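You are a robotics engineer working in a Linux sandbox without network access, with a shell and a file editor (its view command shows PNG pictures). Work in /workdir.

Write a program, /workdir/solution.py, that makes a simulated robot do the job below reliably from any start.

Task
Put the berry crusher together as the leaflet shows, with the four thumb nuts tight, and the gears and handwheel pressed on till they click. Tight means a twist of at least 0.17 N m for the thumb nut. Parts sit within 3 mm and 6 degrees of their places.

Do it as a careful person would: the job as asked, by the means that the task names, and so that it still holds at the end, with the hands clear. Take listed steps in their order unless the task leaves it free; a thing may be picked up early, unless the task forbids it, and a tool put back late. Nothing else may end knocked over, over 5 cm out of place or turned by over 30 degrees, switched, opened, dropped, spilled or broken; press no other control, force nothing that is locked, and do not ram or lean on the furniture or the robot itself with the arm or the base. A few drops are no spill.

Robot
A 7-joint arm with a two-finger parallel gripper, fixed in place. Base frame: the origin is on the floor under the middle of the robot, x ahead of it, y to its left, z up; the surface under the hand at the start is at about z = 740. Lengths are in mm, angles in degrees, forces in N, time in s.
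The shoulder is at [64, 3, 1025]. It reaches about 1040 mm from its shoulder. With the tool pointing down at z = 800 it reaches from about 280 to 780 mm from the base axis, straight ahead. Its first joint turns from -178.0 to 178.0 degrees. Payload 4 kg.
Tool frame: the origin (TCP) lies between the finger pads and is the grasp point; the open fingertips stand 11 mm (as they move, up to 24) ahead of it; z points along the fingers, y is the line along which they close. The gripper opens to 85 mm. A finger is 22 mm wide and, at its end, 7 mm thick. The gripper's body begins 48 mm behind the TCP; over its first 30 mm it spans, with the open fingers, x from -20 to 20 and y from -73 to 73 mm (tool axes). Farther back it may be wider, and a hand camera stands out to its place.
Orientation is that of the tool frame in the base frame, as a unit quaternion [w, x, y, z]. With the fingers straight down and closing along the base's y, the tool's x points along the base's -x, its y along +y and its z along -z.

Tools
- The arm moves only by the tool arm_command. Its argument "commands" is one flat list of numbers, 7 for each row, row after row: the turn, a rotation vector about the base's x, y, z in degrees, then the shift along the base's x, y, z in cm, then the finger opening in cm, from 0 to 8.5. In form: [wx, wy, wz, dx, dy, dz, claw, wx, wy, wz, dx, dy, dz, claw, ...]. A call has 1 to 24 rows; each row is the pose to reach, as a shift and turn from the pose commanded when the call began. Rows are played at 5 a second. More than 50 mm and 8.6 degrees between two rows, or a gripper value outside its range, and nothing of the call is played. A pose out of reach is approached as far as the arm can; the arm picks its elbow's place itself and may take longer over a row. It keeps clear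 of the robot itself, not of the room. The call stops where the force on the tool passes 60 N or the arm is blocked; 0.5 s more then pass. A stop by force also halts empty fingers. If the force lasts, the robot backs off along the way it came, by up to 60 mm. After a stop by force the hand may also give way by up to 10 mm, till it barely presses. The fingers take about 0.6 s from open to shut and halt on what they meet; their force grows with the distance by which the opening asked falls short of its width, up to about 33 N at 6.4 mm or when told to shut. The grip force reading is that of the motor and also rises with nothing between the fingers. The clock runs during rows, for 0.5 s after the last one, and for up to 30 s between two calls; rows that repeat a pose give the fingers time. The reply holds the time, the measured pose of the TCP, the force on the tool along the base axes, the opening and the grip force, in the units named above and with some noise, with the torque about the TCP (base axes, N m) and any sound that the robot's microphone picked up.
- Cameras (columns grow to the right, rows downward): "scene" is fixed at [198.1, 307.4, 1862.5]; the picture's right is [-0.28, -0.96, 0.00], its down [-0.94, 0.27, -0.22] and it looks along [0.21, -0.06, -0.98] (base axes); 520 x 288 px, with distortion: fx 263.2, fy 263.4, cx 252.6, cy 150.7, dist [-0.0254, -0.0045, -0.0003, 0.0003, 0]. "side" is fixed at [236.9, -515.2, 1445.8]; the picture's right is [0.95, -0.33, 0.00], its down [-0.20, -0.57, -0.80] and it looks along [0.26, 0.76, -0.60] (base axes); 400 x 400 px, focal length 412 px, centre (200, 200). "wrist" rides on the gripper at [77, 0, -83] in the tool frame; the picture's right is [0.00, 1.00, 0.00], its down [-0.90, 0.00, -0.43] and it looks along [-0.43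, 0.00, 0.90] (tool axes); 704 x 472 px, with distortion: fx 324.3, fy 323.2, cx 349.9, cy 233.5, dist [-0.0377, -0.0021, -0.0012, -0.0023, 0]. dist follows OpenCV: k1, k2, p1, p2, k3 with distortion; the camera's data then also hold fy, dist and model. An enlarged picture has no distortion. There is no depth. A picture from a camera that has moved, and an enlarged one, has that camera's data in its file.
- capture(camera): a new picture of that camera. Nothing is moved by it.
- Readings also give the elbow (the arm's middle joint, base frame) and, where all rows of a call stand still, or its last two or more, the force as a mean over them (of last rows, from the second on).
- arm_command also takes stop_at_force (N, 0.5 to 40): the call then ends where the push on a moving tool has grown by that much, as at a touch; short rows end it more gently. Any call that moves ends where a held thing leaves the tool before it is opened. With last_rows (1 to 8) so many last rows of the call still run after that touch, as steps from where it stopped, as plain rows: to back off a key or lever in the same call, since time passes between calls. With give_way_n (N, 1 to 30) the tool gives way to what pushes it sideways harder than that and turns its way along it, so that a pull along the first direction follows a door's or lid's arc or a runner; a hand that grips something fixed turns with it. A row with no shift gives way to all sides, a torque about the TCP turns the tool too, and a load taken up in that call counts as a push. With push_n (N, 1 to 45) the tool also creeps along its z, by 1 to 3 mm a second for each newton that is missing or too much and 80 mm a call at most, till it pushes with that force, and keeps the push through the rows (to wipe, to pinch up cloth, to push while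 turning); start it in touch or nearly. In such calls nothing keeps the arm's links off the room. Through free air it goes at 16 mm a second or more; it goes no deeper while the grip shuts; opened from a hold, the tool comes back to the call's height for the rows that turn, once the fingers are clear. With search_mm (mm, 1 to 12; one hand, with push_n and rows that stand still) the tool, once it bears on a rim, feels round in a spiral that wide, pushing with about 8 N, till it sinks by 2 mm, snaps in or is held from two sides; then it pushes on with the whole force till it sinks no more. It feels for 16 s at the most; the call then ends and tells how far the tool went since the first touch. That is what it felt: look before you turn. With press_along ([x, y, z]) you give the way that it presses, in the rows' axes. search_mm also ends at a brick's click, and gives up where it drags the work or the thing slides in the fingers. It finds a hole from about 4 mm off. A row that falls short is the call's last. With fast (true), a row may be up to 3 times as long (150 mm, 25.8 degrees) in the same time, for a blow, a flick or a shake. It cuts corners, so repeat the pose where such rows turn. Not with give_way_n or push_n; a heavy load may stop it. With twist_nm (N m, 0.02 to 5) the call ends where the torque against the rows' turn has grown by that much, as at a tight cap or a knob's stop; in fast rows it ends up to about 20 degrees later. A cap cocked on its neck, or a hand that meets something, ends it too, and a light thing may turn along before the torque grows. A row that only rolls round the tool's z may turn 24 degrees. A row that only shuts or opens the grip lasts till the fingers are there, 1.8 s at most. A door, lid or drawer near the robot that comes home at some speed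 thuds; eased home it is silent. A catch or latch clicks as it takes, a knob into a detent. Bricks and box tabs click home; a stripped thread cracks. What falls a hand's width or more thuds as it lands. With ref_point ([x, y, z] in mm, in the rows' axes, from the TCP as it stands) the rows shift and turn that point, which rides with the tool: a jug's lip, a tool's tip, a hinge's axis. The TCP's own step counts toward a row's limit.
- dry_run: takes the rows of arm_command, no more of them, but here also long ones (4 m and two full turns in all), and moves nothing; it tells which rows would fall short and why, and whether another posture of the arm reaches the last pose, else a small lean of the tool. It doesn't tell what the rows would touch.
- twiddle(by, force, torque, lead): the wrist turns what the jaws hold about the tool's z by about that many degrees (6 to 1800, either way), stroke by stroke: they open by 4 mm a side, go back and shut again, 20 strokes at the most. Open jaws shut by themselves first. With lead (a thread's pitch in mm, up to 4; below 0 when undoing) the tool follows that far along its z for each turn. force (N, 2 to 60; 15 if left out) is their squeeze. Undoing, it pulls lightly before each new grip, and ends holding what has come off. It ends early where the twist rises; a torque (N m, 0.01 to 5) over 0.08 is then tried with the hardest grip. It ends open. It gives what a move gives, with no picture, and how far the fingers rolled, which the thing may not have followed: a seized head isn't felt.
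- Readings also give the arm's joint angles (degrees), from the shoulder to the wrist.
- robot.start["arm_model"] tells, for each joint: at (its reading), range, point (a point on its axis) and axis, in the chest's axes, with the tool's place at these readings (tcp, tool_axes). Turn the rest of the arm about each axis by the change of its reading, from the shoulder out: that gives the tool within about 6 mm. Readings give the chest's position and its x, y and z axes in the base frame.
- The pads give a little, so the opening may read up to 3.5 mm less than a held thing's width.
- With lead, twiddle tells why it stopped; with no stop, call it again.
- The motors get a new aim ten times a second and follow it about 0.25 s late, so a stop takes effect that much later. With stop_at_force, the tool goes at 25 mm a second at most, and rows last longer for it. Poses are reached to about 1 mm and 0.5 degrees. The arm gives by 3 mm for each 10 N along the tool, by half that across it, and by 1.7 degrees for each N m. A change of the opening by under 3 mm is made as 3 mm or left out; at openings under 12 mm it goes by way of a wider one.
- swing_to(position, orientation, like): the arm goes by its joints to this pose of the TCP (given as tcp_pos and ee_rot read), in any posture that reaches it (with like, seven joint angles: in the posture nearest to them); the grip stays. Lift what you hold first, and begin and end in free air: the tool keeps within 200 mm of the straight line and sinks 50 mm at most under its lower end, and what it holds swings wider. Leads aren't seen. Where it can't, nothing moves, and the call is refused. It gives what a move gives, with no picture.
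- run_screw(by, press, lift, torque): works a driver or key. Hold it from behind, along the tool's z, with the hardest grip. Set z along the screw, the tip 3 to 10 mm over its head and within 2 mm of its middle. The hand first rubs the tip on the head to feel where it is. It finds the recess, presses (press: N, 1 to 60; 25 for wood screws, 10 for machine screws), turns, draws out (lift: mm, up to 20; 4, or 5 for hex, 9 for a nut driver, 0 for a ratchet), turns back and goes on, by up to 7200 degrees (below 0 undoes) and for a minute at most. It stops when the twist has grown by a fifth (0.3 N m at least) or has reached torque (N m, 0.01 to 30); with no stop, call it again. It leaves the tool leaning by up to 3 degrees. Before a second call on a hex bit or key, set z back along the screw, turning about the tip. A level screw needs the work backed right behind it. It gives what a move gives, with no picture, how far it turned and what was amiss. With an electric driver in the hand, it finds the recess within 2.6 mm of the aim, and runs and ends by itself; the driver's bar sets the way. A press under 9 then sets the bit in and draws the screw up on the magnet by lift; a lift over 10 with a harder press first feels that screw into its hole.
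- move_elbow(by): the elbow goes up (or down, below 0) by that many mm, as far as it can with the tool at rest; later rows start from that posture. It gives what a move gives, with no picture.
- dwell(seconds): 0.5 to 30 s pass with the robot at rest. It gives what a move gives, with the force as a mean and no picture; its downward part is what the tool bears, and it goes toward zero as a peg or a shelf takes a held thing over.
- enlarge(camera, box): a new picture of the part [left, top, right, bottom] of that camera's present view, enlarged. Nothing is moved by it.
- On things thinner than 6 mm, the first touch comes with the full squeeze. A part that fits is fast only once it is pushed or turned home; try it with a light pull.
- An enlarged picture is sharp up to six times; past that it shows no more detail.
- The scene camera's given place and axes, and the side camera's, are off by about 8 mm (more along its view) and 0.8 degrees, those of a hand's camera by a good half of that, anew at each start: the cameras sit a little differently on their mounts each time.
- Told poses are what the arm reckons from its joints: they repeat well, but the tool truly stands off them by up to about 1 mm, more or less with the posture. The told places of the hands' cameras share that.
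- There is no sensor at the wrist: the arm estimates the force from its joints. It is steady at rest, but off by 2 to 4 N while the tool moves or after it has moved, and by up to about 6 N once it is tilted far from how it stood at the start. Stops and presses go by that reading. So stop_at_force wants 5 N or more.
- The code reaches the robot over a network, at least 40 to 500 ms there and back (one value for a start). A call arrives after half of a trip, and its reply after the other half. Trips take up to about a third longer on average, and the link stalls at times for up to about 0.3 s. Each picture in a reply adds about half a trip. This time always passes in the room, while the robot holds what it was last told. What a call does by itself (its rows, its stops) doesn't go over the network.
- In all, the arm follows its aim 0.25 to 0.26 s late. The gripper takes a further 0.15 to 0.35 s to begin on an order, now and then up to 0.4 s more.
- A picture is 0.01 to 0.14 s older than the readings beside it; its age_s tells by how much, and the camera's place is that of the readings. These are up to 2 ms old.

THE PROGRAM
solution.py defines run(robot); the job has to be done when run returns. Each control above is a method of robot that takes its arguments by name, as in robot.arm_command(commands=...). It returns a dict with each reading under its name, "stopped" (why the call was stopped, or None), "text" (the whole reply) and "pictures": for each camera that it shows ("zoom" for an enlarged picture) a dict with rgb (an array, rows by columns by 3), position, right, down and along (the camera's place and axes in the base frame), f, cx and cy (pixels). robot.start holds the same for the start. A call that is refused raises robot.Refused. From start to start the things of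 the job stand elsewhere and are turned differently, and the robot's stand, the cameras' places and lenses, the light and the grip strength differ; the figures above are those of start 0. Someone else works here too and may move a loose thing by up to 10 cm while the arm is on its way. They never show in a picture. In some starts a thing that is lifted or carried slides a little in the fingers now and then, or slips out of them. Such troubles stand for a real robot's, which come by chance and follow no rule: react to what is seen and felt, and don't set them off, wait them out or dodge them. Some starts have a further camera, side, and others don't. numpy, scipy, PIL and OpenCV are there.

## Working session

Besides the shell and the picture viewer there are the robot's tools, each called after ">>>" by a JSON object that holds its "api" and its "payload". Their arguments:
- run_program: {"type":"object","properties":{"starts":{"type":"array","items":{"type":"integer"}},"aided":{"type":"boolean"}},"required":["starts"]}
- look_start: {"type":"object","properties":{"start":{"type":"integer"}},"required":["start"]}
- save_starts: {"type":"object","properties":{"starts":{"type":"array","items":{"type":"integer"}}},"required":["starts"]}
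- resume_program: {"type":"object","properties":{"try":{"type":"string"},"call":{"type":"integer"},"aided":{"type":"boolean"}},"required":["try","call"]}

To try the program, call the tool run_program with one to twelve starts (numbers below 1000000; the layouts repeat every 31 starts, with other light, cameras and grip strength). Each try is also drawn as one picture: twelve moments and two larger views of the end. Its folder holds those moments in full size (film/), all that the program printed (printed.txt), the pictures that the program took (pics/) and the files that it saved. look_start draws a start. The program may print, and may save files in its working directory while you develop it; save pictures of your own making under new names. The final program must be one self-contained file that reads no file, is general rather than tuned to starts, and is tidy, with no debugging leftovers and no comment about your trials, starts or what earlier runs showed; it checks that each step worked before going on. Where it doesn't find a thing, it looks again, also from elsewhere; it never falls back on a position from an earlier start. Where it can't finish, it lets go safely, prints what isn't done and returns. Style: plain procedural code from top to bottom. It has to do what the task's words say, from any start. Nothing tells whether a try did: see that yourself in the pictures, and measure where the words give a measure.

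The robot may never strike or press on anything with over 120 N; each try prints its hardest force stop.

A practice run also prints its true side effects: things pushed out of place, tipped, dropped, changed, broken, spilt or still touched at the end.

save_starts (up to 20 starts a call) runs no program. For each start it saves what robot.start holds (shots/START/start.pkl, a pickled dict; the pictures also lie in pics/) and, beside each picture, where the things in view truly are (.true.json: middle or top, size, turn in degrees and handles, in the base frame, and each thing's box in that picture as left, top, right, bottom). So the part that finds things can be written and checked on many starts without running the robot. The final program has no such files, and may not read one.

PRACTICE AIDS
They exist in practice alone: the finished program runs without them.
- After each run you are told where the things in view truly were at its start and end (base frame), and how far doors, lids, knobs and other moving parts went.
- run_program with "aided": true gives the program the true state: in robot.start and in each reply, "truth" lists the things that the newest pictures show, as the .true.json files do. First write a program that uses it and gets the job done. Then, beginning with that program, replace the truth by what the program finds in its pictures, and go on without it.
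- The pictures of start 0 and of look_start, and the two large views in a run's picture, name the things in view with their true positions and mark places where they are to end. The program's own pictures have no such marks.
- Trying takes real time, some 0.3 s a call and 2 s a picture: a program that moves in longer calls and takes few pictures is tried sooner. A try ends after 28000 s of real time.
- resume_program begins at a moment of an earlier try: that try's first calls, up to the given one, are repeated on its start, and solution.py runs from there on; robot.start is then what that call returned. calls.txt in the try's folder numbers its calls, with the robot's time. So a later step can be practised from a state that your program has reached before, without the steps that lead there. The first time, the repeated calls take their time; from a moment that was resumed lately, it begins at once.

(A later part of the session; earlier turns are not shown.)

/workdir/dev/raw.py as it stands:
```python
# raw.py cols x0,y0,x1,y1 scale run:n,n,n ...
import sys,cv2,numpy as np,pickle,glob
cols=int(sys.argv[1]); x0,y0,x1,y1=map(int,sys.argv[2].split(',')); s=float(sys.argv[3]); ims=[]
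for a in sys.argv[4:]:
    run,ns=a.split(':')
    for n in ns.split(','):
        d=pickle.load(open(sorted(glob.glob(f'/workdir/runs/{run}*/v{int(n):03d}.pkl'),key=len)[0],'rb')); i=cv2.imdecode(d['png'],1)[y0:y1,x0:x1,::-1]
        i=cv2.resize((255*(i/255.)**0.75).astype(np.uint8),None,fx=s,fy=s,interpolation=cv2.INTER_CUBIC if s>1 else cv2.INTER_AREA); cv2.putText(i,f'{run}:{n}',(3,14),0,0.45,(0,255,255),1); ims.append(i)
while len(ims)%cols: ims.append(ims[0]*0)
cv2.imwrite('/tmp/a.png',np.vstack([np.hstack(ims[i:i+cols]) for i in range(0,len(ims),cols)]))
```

```bash
cd /workdir; n=$(grep -n '## DROP pan' runs/024_start74/log.txt | head -1 | cut -d: -f1); sed -n "$n,$((n+90))p" runs/024_start74/log.txt | grep -v '^   view' | cut -c1-230 | head -32; n=$(grep -n '## DROP bar' runs/024_start75/log.txt | head -1 | cut -d: -f1); sed -n "$n,$((n+110))p" runs/024_start75/log.txt | grep -E 'locate|FOUND' | cut -c1-200 | head -24; python3 dev/raw.py 6 0,0,704,472 0.36 024_start74:24,25,26,33,34,35 024_start75:120,121,122 024_start76:86,87,88 024_start77:56,57,58 024_start93:101,102,103 024_start94:263,264,265,266,270,271 024_start96:206,207,208,209,210,211
```

```text
## DROP pan natural [-55.6, -8.94, 161.99] 14 31
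TROUBLE injected 16.8 [-123.53, -3.91, 207.16] [62.0, 35.0, 12.0, 77.0, -8.0, 69.0, -8.0]
   there? wheel 0.8
   there? hopper 0.76
   there? guard 0.39
   there? bar 0.89
   there? bar 0.85
   there? blue gear 0.51
   there? red gear 0.59
   there? bearing 0.85
   there? bearing 0.81
   there? bearing 0.79
   there? bearing 0.78
   there? nut 0.94
   box pan [(7, 0.5, [-8.0, -55.0, 156.0], [-0.0, 1.0, -0.0]), (4, 0.46, [-18.0, -56.0, 157.0], [0.0, -1.0, -0.0]), (1, 0.4, [-55.0, -30.0, 96.0], [-0.0, 1.0, -0.0])]
   box pan [(2, 0.44, [-274.0, -61.0, 82.0], [-1.0, 0.2, -0.1]), (0, 0.39, [-272.0, -53.0, 78.0], [0.1, 1.0, -0.1]), (47, 0.73, [-273.0, -19.0, 17.0], [0.0, -0.0, 1.0])]
   box pan [(0, 0.37, [-94.0, -203.0, 75.0], [0.9, 0.0, -0.5]), (0, 0.32, [-70.0, -178.0, 102.0], [-0.0, -0.9, 0.5]), (4, 0.47, [-119.0, -207.0, 34.0], [0.9, -0.0, -0.5])]
   box pan [(3, 0.47, [76.0, 326.0, 114.0], [0.3, 0.5, -0.8]), (13, 0.59, [-15.0, 390.0, 25.0], [-0.5, -0.3, 0.8]), (11, 0.56, [-14.0, 400.0, 17.0], [0.3, -0.5, 0.8])]
   locate guard [-292.0, -37.0, 51.0] [(3, 0.47, [-0.5, -0.8, -0.1]), (2, 0.46, [0.5, -0.8, 0.1]), (2, 0.45, [-0.5, -0.8, -0.1]), (2, 0.44, [0.5, -0.9, 0.1])]
   locate guard [-364.0, 79.0, 101.0] [(8, 0.69, [-0.1, -0.5, 0.9]), (6, 0.59, [-0.0, -1.0, -0.1]), (6, 0.6, [-0.0, 0.1, 1.0]), (5, 0.57, [0.0, -0.6, 0.8])]
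   locate guard [-402.0, -100.0, 44.0] [(41, 0.88, [-0.0, -0.0, -1.0]), (41, 0.88, [0.0, 0.0, 1.0]), (41, 0.88, [0.0, 0.0, 1.0]), (41, 0.88, [0.0, 0.0, 1.0])]
FOUND guard [-389.73, -100.84, 25.18] [-0.01, 0.0, 1.0] 0.88
   there? hopper 0.79
   there? guard 0.89
   there? bar 0.88
   there? bar 0.86
   there? bearing 0.79
   there? bearing 0.65
   there? bearing 0.62
   there? bearing 0.69
   there? guard 0.84
   box pan [(0, 0.37, [-287.0, -52.0, 87.0], [-1.0, 0.0, 0.0]), (0, 0.32, [-295.0, -67.0, 97.0], [0.1, 1.0, 0.0]), (74, 0.76, [-275.0, -19.0, 14.0], [-0.0, 0.0, 1.0])]
   locate bar [68.0, 105.0, 11.0] [(-3, 0.25, [-1.0, -0.1, -0.1]), (-3, 0.24, [-1.0, -0.1, -0.1]), (-3, 0.22, [0.1, 0.1, -1.0]), (-3, 0.24, [-1.0, -0.0, -0.0])]
   locate bar [127.0, 72.0, 11.0] [(-2, 0.28, [0.1, 0.0, -1.0]), (-2, 0.27, [-1.0, -0.1, -0.0]), (-2, 0.26, [0.1, 0.0, -1.0]), (-2, 0.26, [0.1, 0.0, -1.0])]
   locate bar [67.0, -1.0, 163.0] [(0, 0.35, [-1.0, -0.0, -0.0]), (0, 0.34, [-1.0, -0.0, -0.0]), (0, 0.34, [-1.0, 0.0, -0.0]), (0, 0.34, [-1.0, 0.0, -0.0])]
   locate bar [10.0, 300.0, 45.0] [(27, 0.79, [-0.9, -0.0, 0.3]), (15, 0.67, [-0.9, -0.0, 0.3]), (9, 0.54, [0.9, -0.2, -0.3]), (8, 0.52, [0.9, -0.2, -0.3])]
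   locate bar [21.0, 267.0, 11.0] [(20, 0.7, [0.9, -0.2, 0.3]), (13, 0.61, [0.3, -0.2, -0.9]), (9, 0.58, [1.0, -0.2, 0.1]), (7, 0.49, [-1.0, -0.2, -0.0])]
   locate bar [25.0, 319.0, 11.0] [(27, 0.78, [0.9, 0.0, 0.3]), (26, 0.78, [0.9, 0.0, 0.3]), (20, 0.66, [-0.9, -0.0, -0.3]), (20, 0.65, [-0.9, -0.0, -0.3])]
   locate bar [8.0, 275.0, 19.0] [(25, 0.71, [-0.9, 0.2, 0.3]), (24, 0.7, [-0.9, 0.2, 0.3]), (15, 0.59, [0.9, 0.2, -0.3]), (15, 0.59, [0.9, 0.2, -0.3])]
   locate bar [341.0, 71.0, 7.0] [(-2, 0.29, [1.0, 0.2, -0.0]), (-4, 0.25, [1.0, 0.1, -0.1]), (-6, 0.22, [-1.0, 0.2, 0.1]), (-7, 0.21, [0.1, -0.0, -1.0])]
   locate bar [242.0, 172.0, 11.0] [(19, 0.7, [-1.0, 0.0, 0.1]), (18, 0.59, [-1.0, -0.0, 0.1]), (17, 0.66, [-0.0, 0.0, 1.0]), (16, 0.67, [-1.0, 0.1, 0.1])]
   locate bar [268.0, 155.0, 11.0] [(17, 0.63, [0.3, 0.0, 1.0]), (5, 0.47, [-0.1, 0.0, -1.0]), (5, 0.48, [-0.9, -0.0, 0.3]), (0, 0.4, [0.9, 0.0, -0.4])]
   locate bar [323.0, 164.0, 22.0] [(26, 0.7, [-0.3, 0.0, 1.0]), (16, 0.69, [0.1, -0.0, -1.0]), (14, 0.55, [0.0, -0.0, -1.0]), (14, 0.52, [-1.0, -0.0, -0.2])]
   locate bar [-368.0, 163.0, 21.0] [(0, 0.0, [-0.0, 0.4, -0.9]), (0, 0.0, [0.0, 0.4, 0.9]), (0, 0.05, [-0.0, 0.4, -0.9]), (-1, 0.09, [-0.9, 0.4, -0.1])]
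   locate bar [-484.0, 95.0, 11.0] [(9, 0.97, [-1.0, -0.0, 0.0]), (8, 1.0, [-1.0, 0.0, 0.0]), (0, 0.0, [0.0, 0.0, 1.0]), (0, 0.0, [-0.1, 0.0, 1.0])]
   locate bar [-397.0, 172.0, 11.0] [(0, 0.0, [-0.2, 0.5, 0.9]), (0, 0.0, [-0.9, 0.3, -0.3]), (0, 0.0, [0.2, 0.5, -0.9]), (0, 0.0, [0.9, 0.3, 0.1])]
   locate bar [-383.0, 192.0, 22.0] [(-4, 0.21, [-0.3, 0.6, -0.7]), (-6, 0.18, [0.6, 0.6, -0.5]), (-8, 0.18, [-0.9, 0.4, -0.1]), (-8, 0.15, [0.0, 0.6, -0.8])]
   locate bar [-86.0, -68.0, 11.0] [(2, 0.46, [-1.0, -0.2, -0.0]), (2, 0.45, [-1.0, -0.2, -0.0]), (2, 0.45, [-1.0, -0.2, -0.0]), (1, 0.43, [-1.0, 0.0, 0.0])]
   locate bar [-89.0, -48.0, 11.0] [(0, 0.38, [0.9, -0.2, 0.3]), (-1, 0.26, [-0.0, -0.2, -1.0]), (-1, 0.24, [-0.4, -0.0, 0.9]), (-2, 0.22, [-0.1, -0.1, 1.0])]
   locate bar [0.0, 0.0, 11.0] [(1, 0.6, [0.3, -0.1, -0.9]), (1, 0.55, [0.3, -0.0, -1.0]), (1, 0.55, [0.3, -0.0, -1.0]), (1, 0.48, [0.0, 0.5, 0.9])]
   locate bar [11.0, 283.0, 21.0] [(32, 0.76, [-0.9, 0.1, 0.3]), (27, 0.73, [-0.9, 0.1, 0.3]), (21, 0.64, [0.9, 0.1, -0.3]), (21, 0.63, [0.9, 0.1, -0.3])]
   locate bar [-9.0, 337.0, 137.0] [(-1, 0.29, [1.0, -0.1, 0.0]), (-1, 0.28, [-0.4, -0.1, -0.9]), (-1, 0.28, [-0.5, -0.1, -0.9]), (-1, 0.27, [1.0, -0.1, 0.0])]
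   locate bar [-16.0, 93.0, 11.0] [(42, 0.8, [-1.0, -0.1, -0.1]), (42, 0.8, [-1.0, -0.1, -0.1]), (24, 0.93, [0.9, 0.5, 0.2]), (19, 0.82, [1.0, -0.0, 0.2])]
FOUND bar [-19.46, 76.64, 17.5] [-0.98, -0.12, -0.14] 0.8
   locate bar [6.0, 235.0, 15.0] [(1, 0.41, [-0.9, -0.1, 0.3]), (1, 0.4, [-0.9, -0.1, 0.3]), (1, 0.4, [-0.9, -0.1, 0.3]), (0, 0.34, [0.2, -0.3, -0.9])]
   locate bar [-115.0, -29.0, 11.0] [(4, 0.51, [-1.0, 0.1, -0.2]), (2, 0.46, [-1.0, 0.1, -0.2]), (2, 0.46, [-1.0, 0.1, -0.2]), (1, 0.45, [-1.0, 0.1, 0.2])]
```

View /tmp/a.png

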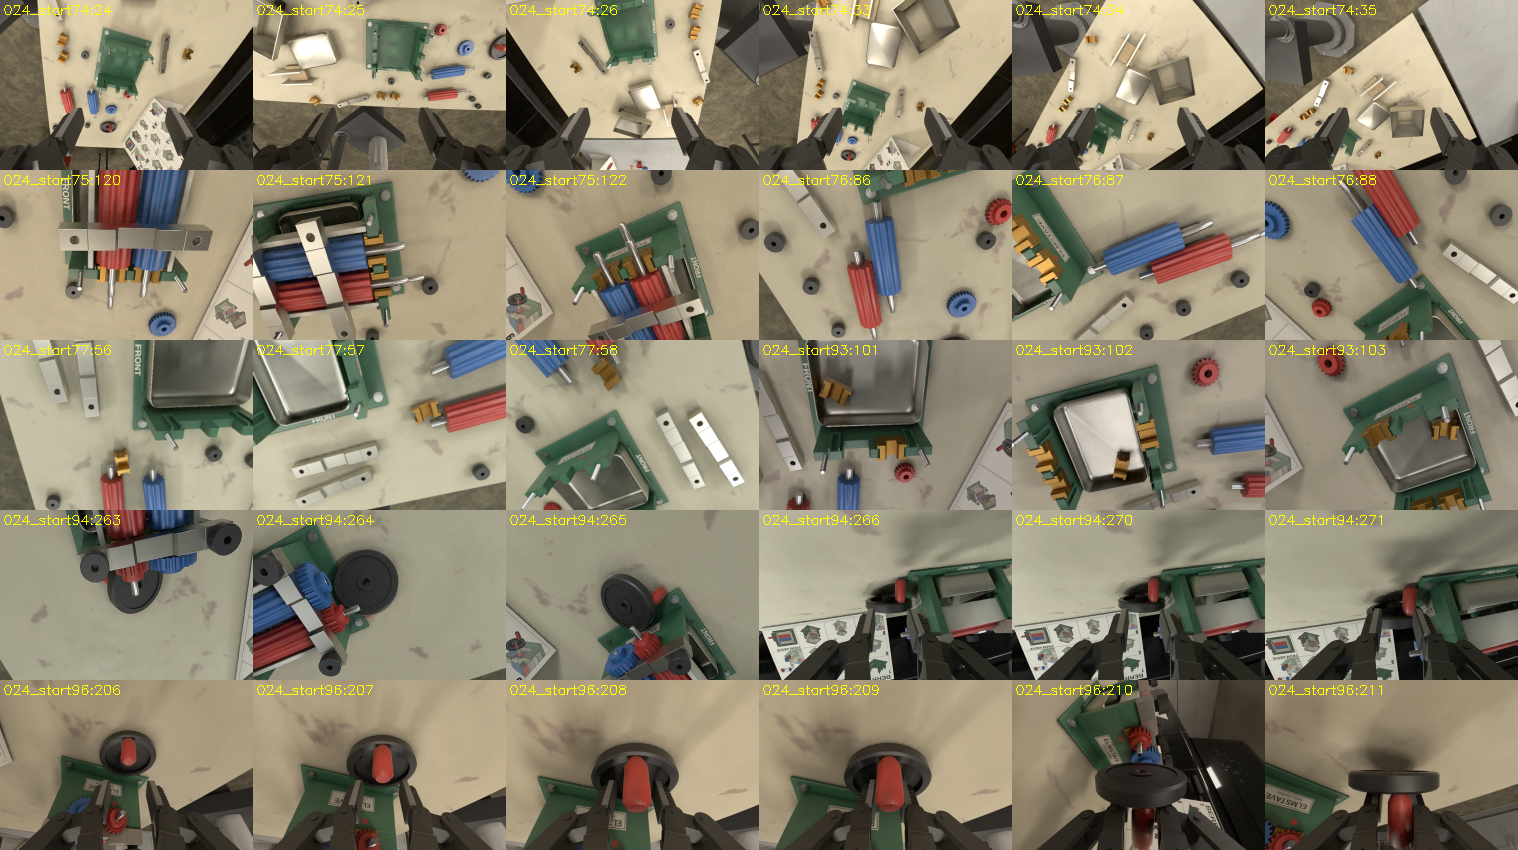

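```bash
cd /workdir && ls && wc -l src/* && cat dev/build.sh
```

```text
__pycache__
dev
pics
runs
shots
solution.py
src
start0
    83 src/10_geom.py
   103 src/20_solids.py
   201 src/30_vision.py
   150 src/40_parts.py
   182 src/50_motion.py
   190 src/60_find.py
   178 src/65_detect.py
   237 src/67_lost.py
   316 src/70_plan.py
   183 src/75_handle.py
   252 src/80_steps.py
    28 src/90_run.py
  2103 total
#!/bin/bash
# build.sh main.py : dev build with the debug layer ; build.sh final
cd /workdir
if [ "$1" = final ]; then python3 dev/strip.py > solution.py; else cat src/*.py dev/debug.py "$@" > solution.py; fi
python3 -m py_compile solution.py
```

```bash
cd /workdir && cat src/10_geom.py src/20_solids.py src/40_parts.py
```

```text
"""Assemble the berry crusher as its leaflet shows.

Every part is a small solid model whose edges are fitted to pictures of the wrist camera.
A pose is a 4 x 4 matrix in the base frame; lengths are in mm and angles in degrees.
"""
import heapq
from contextlib import suppress
from itertools import islice, product
from types import SimpleNamespace

import cv2
import numpy as np
from scipy import ndimage
from scipy.optimize import least_squares
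from scipy.spatial.transform import Rotation

X, Y, Z = np.eye(3)
S = SimpleNamespace()


# ---------------------------------------------------------------- geometry

def unit(v):
    v = np.asarray(v, float)
    return v / np.maximum(np.linalg.norm(v, axis=-1, keepdims=True), 1e-12)


def norm(v):
    return float(np.linalg.norm(v))


def wrap(angle, period=360.0):
    return (angle + period / 2) % period - period / 2


def rotation(vector):
    return cv2.Rodrigues(np.radians(np.asarray(vector, float)))[0]


def rotation_vector(matrix):
    return Rotation.from_matrix(matrix[:3, :3]).as_rotvec(degrees=True)


def pose(place=(0, 0, 0), axes=None):
    T = np.eye(4)
    T[:3, 3] = place
    if axes is not None:
        T[:3, :3] = axes
    return T


def shift(x=0.0, y=0.0, z=0.0):
    return pose((x, y, z))


def turn(axis, angle):
    return pose(axes=rotation(np.asarray(axis) * angle))


def flat_pose(x, y, z, yaw):
    return shift(x, y, z) @ turn(Z, yaw)


def inverse(T):
    return pose(-T[:3, :3].T @ T[:3, 3], T[:3, :3].T)


def apply(T, points):
    return np.asarray(points, float) @ T[:3, :3].T + T[:3, 3]


def heading(v):
    return float(np.degrees(np.arctan2(v[1], v[0])))


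def direction(angle):
    return np.array([np.cos(np.radians(angle)), np.sin(np.radians(angle)), 0.0])


def angle_between(a, b):
    return float(np.degrees(np.arccos(np.clip(unit(a) @ unit(b), -1, 1))))


# ---------------------------------------------------------------- solid models

def prism(outline, axis, low, high):
    """A convex solid, given as its two end polygons."""
    outline = np.array(outline, float)
    return np.array([np.insert(outline, axis, level, axis=1) for level in (low, high)])


def box(x0, x1, y0, y1, z0, z1):
    return prism([(x0, y0), (x1, y0), (x1, y1), (x0, y1)], 2, z0, z1)


def circle(radius, middle=(0, 0), sides=32):
    a = np.arange(sides) * 2 * np.pi / sides
    return np.column_stack([np.cos(a), np.sin(a)]) * radius + middle


def cylinder(radius, low, high, middle=(0, 0), axis=2, sides=32):
    return prism(circle(radius, middle, sides), axis, low, high)


def ring(radius, z, middle=(0, 0), sides=20):
    return np.insert(circle(radius, middle, sides), 2, z, axis=1)


def mirrored(solids, *axes):
    for axis in axes:
        solids = solids + [s * (1 - 2 * np.eye(3)[axis]) for s in solids]
    return solids


def planes_of(solid):
    """Outward normals and offsets of the side faces, then of the two ends."""
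    low, high = solid
    ahead = np.roll(solid, -1, axis=1)
    normals = np.vstack([np.cross(ahead[1] - low, high - ahead[0]),
                         np.cross(solid - solid.mean(1, keepdims=True), ahead - solid).sum(1)])
    on = np.vstack([low, low[0], high[0]])
    normals = unit(normals)
    normals *= np.sign(((on - solid.mean((0, 1))) * normals).sum(1))[:, None]
    return normals, (normals * on).sum(1)


def inside(planes, points, margin=0.0):
    hit = np.zeros(len(points), bool)
    for normals, offsets in planes:
        hit |= (points @ normals.T - offsets < margin).all(1)
    return hit


def hidden(planes, points, eye):
    """Which points lie behind one of the solids, as seen from the eye."""
    rays = unit(eye - points)
    far = np.linalg.norm(eye - points, axis=1)
    out = np.zeros(len(points), bool)
    for normals, offsets in planes:
        rate = rays @ normals.T
        t = (offsets - 0.03 - points @ normals.T) / np.where(abs(rate) < 1e-9, 1e-9, rate)
        enter = np.where(rate < 0, t, 0).max(1).clip(0)
        leave = np.minimum(np.where(rate > -1e-9, t, np.inf).min(1), far)
        out |= leave - enter > 0.25
    return out


def make_model(solids, loops=(), step=3.0, walls=None):
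    """Sample the edges of a union of solids and of closed lines. Other things meet its walls, where these differ.

    The points of a long edge share its errors, so each of them weighs less.
    """
    planes = [planes_of(s) for s in solids]
    edges = []
    for solid, (normals, _) in zip(solids, planes):
        n = solid.shape[1]
        for i in range(n):
            j = (i + 1) % n
            edges += [(solid[0, i], solid[0, j], normals[i], normals[n]),
                      (solid[1, i], solid[1, j], normals[i], normals[n + 1]),
                      (solid[0, j], solid[1, j], normals[i], normals[j])]
    for loop in loops:
        edges += [(a, b, np.zeros(3), np.zeros(3)) for a, b in zip(loop, np.roll(loop, -1, axis=0))]
    rows, weights = [], []
    for a, b, first, second in edges:
        length = norm(b - a)
        count = max(1, round(length / step), min(4, int(length * 1.5 / step)))
        weights += [min(1, np.sqrt(10 / max(length, 1)))] * count
        rows += [(a + (b - a) * (k + 0.5) / count, unit(b - a), first, second) for k in range(count)]
    points, tangents, first, second = np.array(rows).transpose(1, 0, 2)
    bend = (first * second).sum(1, keepdims=True)
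    past_first = inside(planes, points + 0.2 * unit(first - second * bend) - 0.02 * second)
    past_second = inside(planes, points + 0.2 * unit(second - first * bend) - 0.02 * first)
    covered = inside(planes, points + 0.2 * unit(first + second))
    keep = ~first.any(1) | ~(past_first | past_second) | (covered & (past_first != past_second))
    corners = np.vstack([s.reshape(-1, 3) for s in solids or walls])
    return SimpleNamespace(corners=corners, low=corners.min(0), high=corners.max(0), planes=planes,
                           walls=[planes_of(s) for s in walls] if walls else planes,
                           points=points[keep], tangents=tangents[keep], first=first[keep], second=second[keep],
                           smooth=bend[keep, 0] > 0.9, weights=np.array(weights)[keep])


def placed_planes(planes, T):
    return [(n @ T[:3, :3].T, d + n @ (T[:3, :3].T @ T[:3, 3])) for n, d in planes]


# ---------------------------------------------------------------- the crusher and the hand
# The frame's axes: x along the rollers toward the gears, y to the back, z up from the bench.

WALL_X, ROLLER_Y, ROLLER_Z, STUD_Y, STUD_TOP, WALL_TOP = 68.0, 21.5, 89.5, 58.0, 132.0, 97.0

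# Where a part that has toppled can be held: the line along which the fingers close, their opening, a point between them.
PINCHES = {'bearing': [(X, 20.8, (0, 0, 13)), (Y, 36, (0, 0, 13)), (Z, 26, (0, 0, 13))],
           'bar': [(X, 19.6, (0, y, 10)) for y in (0, -40, 40)] + [(Z, 22, (0, y, 11)) for y in (-40, 40)],
           'guard': [(Y, 5.8, (0, 0, 20))] + [(Z, 40, (x, 0, 20)) for x in (0, -25, 25, -45, 45)],
           'nut': [(X, 25.1, (0, 0, 12))], 'red gear': [(X, 36, (0, 0, 6))], 'blue gear': [(X, 53.3, (0, 0, 6))]}
# The sides on which it may come to lie.
SIDES = {'bearing': (-Z, Y, X, Z), 'bar': (-Z, X, Z), 'guard': (-Z, Y, X), 'wheel': (-Z, X, 0.88 * Z - 0.475 * X),
         'pan': (-Z, X), 'hopper': (-Z, X + 0.056 * Z),
         'nut': (-Z, Y, Z, 0.75 * Y - 0.66 * Z), 'red gear': (-Z, Y, Z, 0.8 * Y + 0.6 * Z), 'blue gear': (-Z, Y, Z)}
BOXES = ('pan', 'hopper')


def frame_model():
    post = prism([(-5.9, 70), (5.9, 70), (5.9, 94), (4, WALL_TOP), (-4, WALL_TOP), (-5.9, 94)], 0, 62.1, 73.9)
    cheek = prism([(37.1, 70), (71.8, 70), (71.8, WALL_TOP), (39, WALL_TOP), (37.1, 94)], 0, 62.1, 73.9)
    stud = [cylinder(2.9, WALL_TOP, STUD_TOP - 1.5, (WALL_X, STUD_Y), sides=20),
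            np.array([ring(2.9, STUD_TOP - 1.5, (WALL_X, STUD_Y)), ring(1.8, STUD_TOP - 0.3, (WALL_X, STUD_Y))])]
    channel = [box(56.2, 62.1, 41.2, 43.4, 53.7, 96), box(56.2, 62.1, 52.2, 54.3, 53.7, 96)]
    return make_model([box(-99.8, 99.8, -84.8, 84.8, 0, 5)] + mirrored([box(-40, 40, 72, 75.2, 5, 10.8)], 1)
                      + mirrored([box(62.1, 73.9, -71.8, 71.8, 5, 70), post], 0)
                      + mirrored([cheek] + stud + channel, 0, 1))


def rectangle(a, b, z):
    return np.array([(-a, -b, z), (a, -b, z), (a, b, z), (-a, b, z)], float)


def rounded_rectangle(a, b, radius, z):
    return np.array([np.sign(corner) * (a - radius, b - radius, 0) + radius * direction(90 * k + t) + z * Z
                     for k, corner in enumerate(((1, 1, 0), (-1, 1, 0), (-1, -1, 0), (1, -1, 0)))
                     for t in np.linspace(0, 90, 6)])


def gear_model(teeth, tip):
    root = tip - 2.55
    tooth = prism([(root - 0.3, -1.75), (tip, -0.9), (tip, 0.9), (root - 0.3, 1.75)], 2, 0, 12)
    return make_model([cylinder(root, 0, 12, sides=2 * teeth), cylinder(12, 12, 20.4)]
                      + [apply(turn(Z, 360 * k / teeth), tooth) for k in range(teeth)], [ring(5.25, z) for z in (0, 20.4)], step=2.5)


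def roller_model(long):
    steps = [(19.1, -56, 56), (6, -80, -56), (6, 56, 81), (5, 81, 101.7)] + [(4, 101.7, 121.7)] * long
    return make_model([cylinder(radius, low, high, axis=0, sides=24) for radius, low, high in steps])


def make_kinds():
    """The kinds of things on the bench, the most distinctive first."""
    bearing = ([box(-10.4, 10.4, -14.9, 14.9, 0, 13.5)] + mirrored([box(6.7, 10.4, 14.9, 18, 0, 26)], 0, 1)
               + mirrored([prism([(6.4, 13.5), (14.9, 13.5), (14.9, 26), (8.5, 26), (6.4, 23)], 0, -10.4, 10.4)], 1))
    bar = [box(-9.8, 9.8, -72, 72, 0, 16)] + mirrored([prism([(17.7, 16), (72, 16), (72, 22), (21, 22)], 0, -9.8, 9.8)], 1)
    hopper = [box(-73, 73, -66, 66, 66, 88), np.array([rectangle(55.5, 36.4, 26), rectangle(73, 66, 66)]),
              box(-55.5, 55.5, -36.4, 36.4, 0, 26), box(-77.8, 77.8, -17, 17, 0, 3)]
    pan = np.array([rounded_rectangle(52.8, 69.9, 11.5, z) for z in (3, 39.5)])
    pan_walls = [box(-52.8, 52.8, -69.9, 69.9, 0, 1.2)] + mirrored([box(51, 52.8, -68, 68, 0, 39.5)], 0) \
        + mirrored([box(-51, 51, 68, 69.9, 0, 39.5)], 1)
    wheel = [np.array([ring(43.3, 0, sides=48), ring(45.2, 2, sides=48)]), cylinder(45.2, 2, 12, sides=48), cylinder(11.7, 12, 21.8),
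             cylinder(9.1, 18, 48, (36, 0), sides=24), np.array([ring(9.1, 48, (36, 0), 24), ring(6, 53, (36, 0), 24)])]
    nut = [cylinder(12.55, 5.5, 18.8), cylinder(8.4, 0, 5.5)]
    wheel_rings = [ring(4.2, 21.8), ring(4.2, 0), ring(11.6, 0)] + [ring(r, z, sides=48) for r, z in ((36.2, 0), (36.2, 13.5), (43.4, 13.5))]
    leaflet = prism([(0, 0), (168, 258), (168, 0)], 0, -210, 210)
    # name: model, number, height at rest, turn that repeats its shape, level of its plainest outline, colour
    table = {
        'frame': (frame_model(), 0, 0, 180, 5, 'green'),
        'leaflet': (make_model([], [leaflet[[0, 1, 1, 0], [0, 0, 1, 1]]], 8, [leaflet]), 1, 0, 360, 0, 'paper'),
        'red roller': (roller_model(True), 1, 19.3, 360, 0, 'red'),
        'blue roller': (roller_model(False), 1, 19.3, 360, 0, 'blue'),
        'wheel': (make_model(wheel, wheel_rings), 1, 0, 360, 12, 'black'),
        'hopper': (make_model(hopper, [rectangle(71, 64, 88)]), 1, 0, 180, 88, None),
        'pan': (make_model([pan], [rounded_rectangle(51.3, 68.4, 10, 39.5)], walls=pan_walls), 1, 0, 180, 39.5, None),
        'guard': (make_model([box(-61, 61, -2.9, 2.9, 0, 40)], step=2), 2, 4, 180, 40, 'paper'),
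        'bar': (make_model(bar, [ring(4, z, (0, y)) for y in (-STUD_Y, STUD_Y) for z in (0, 22)], step=2), 2, 0, 180, 22, None),
        'blue gear': (gear_model(27, 26.85), 1, 0, 360 / 27, 12, 'blue'),
        'red gear': (gear_model(18, 18.25), 1, 0, 360 / 18, 12, 'red'),
        'bearing': (make_model(bearing, step=1.5), 4, 0, 180, 26, 'bronze'),
        'nut': (make_model(nut, [ring(3.3, z) for z in (0, 18.8)], step=1.5), 4, 0, 0, 18.8, 'black'),
        'rack': (make_model([box(-35, 35, -40, 40, 0, 17.5)], step=2), 0, 0, 180, 17.5, None),
    }
    fields = ('model', 'number', 'rest', 'period', 'level', 'colour')
    return {name: SimpleNamespace(name=name, pinches=PINCHES.get(name, ()), sides=SIDES.get(name, (-Z,)),
                                  plainness=0.85 if 'roller' in name or name == 'wheel' else 1, **dict(zip(fields, row)))
            for name, row in table.items()}


def rest_pose(kind, side):
    """The pose of a thing that lies on one of its sides, with its middle over the origin."""
    axis = np.cross(side, -Z)
    M = turn(unit(axis) if norm(axis) > 1e-6 else X, angle_between(side, -Z))
    corners = apply(M, kind.model.corners)
    return pose(-(corners.min(0) + corners.max(0) * (1, 1, 0)) / (2, 2, 1)) @ M


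def middle_of(kind, T):
    return apply(T, (kind.model.low + kind.model.high) / 2)


def is_round(kind):
    return kind.period < 90


def lying_side(kind, T):
    """The side on which a thing in this pose lies, as a direction in its own axes."""
    down = -T[2, :3]
    if not kind.pinches:
        return down if len(kind.sides) > 1 and down[2] > -0.9 else -Z
    if is_round(kind) and abs(down[2]) < 0.7:
        return unit(down * (1, 1, 0))
    return np.sign(down) * np.eye(3)[abs(down).argmax()]


def pinches_across(kind, side):
    """The level lines along which the fingers can close on a thing that lies on this side."""
    if is_round(kind):
        axes = [direction(a) for a in range(0, 180, 20)] if side[2] else [np.cross(side, Z)]
        return [(axis, width, point) for _, width, point in kind.pinches for axis in axes]
    return [pinch for pinch in kind.pinches if pinch[0] @ side == 0]


def turns_left(kind, side):
    """How many quarter turns in the fingers stand a thing upright from this side."""
    if abs(side[2]) > 0.5:
        return 0 if side[2] < 0 else 2
    return 1 if any(abs(axis[2]) < 0.5 for axis, _, _ in pinches_across(kind, side)) else 2


def fingertip(opening):
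    """How far the fingertips stand ahead of the TCP."""
    return 23.8 - 0.009 * (opening / 2 - 4) ** 2


def finger_solids(opening):
    y, z = opening / 2, fingertip(opening)
    reach = 66 + 0.1 * opening
    return mirrored([box(-11, 11, y, y + 6.7, z - 38, z), box(-8, 8, y + 6.7, y + 13.5, z - 38, z - 6.5),
                     prism([(y + 2, z - 37), (y + 18, z - 37), (y + 31, z - 45), (reach, -80), (8, -80)], 0, -19, 19)], 1)


def hand_solids(opening):
    reach = 64 + 0.1 * opening
    return finger_solids(opening) + [
        box(-14, 14, -reach, reach, -96, -70), box(-20, 20, -42, 42, -104, -49),
        cylinder(40, -190, -100, sides=12), cylinder(48, -355, -190, sides=12), box(-57, -32, -18, 18, -122, -83),
        prism([(64, -95), (89, -83), (101, -106), (76, -118), (35, -126), (35, -112)], 1, -22, 22),
        box(30, 79, -45, 45, -168, -137)]
```

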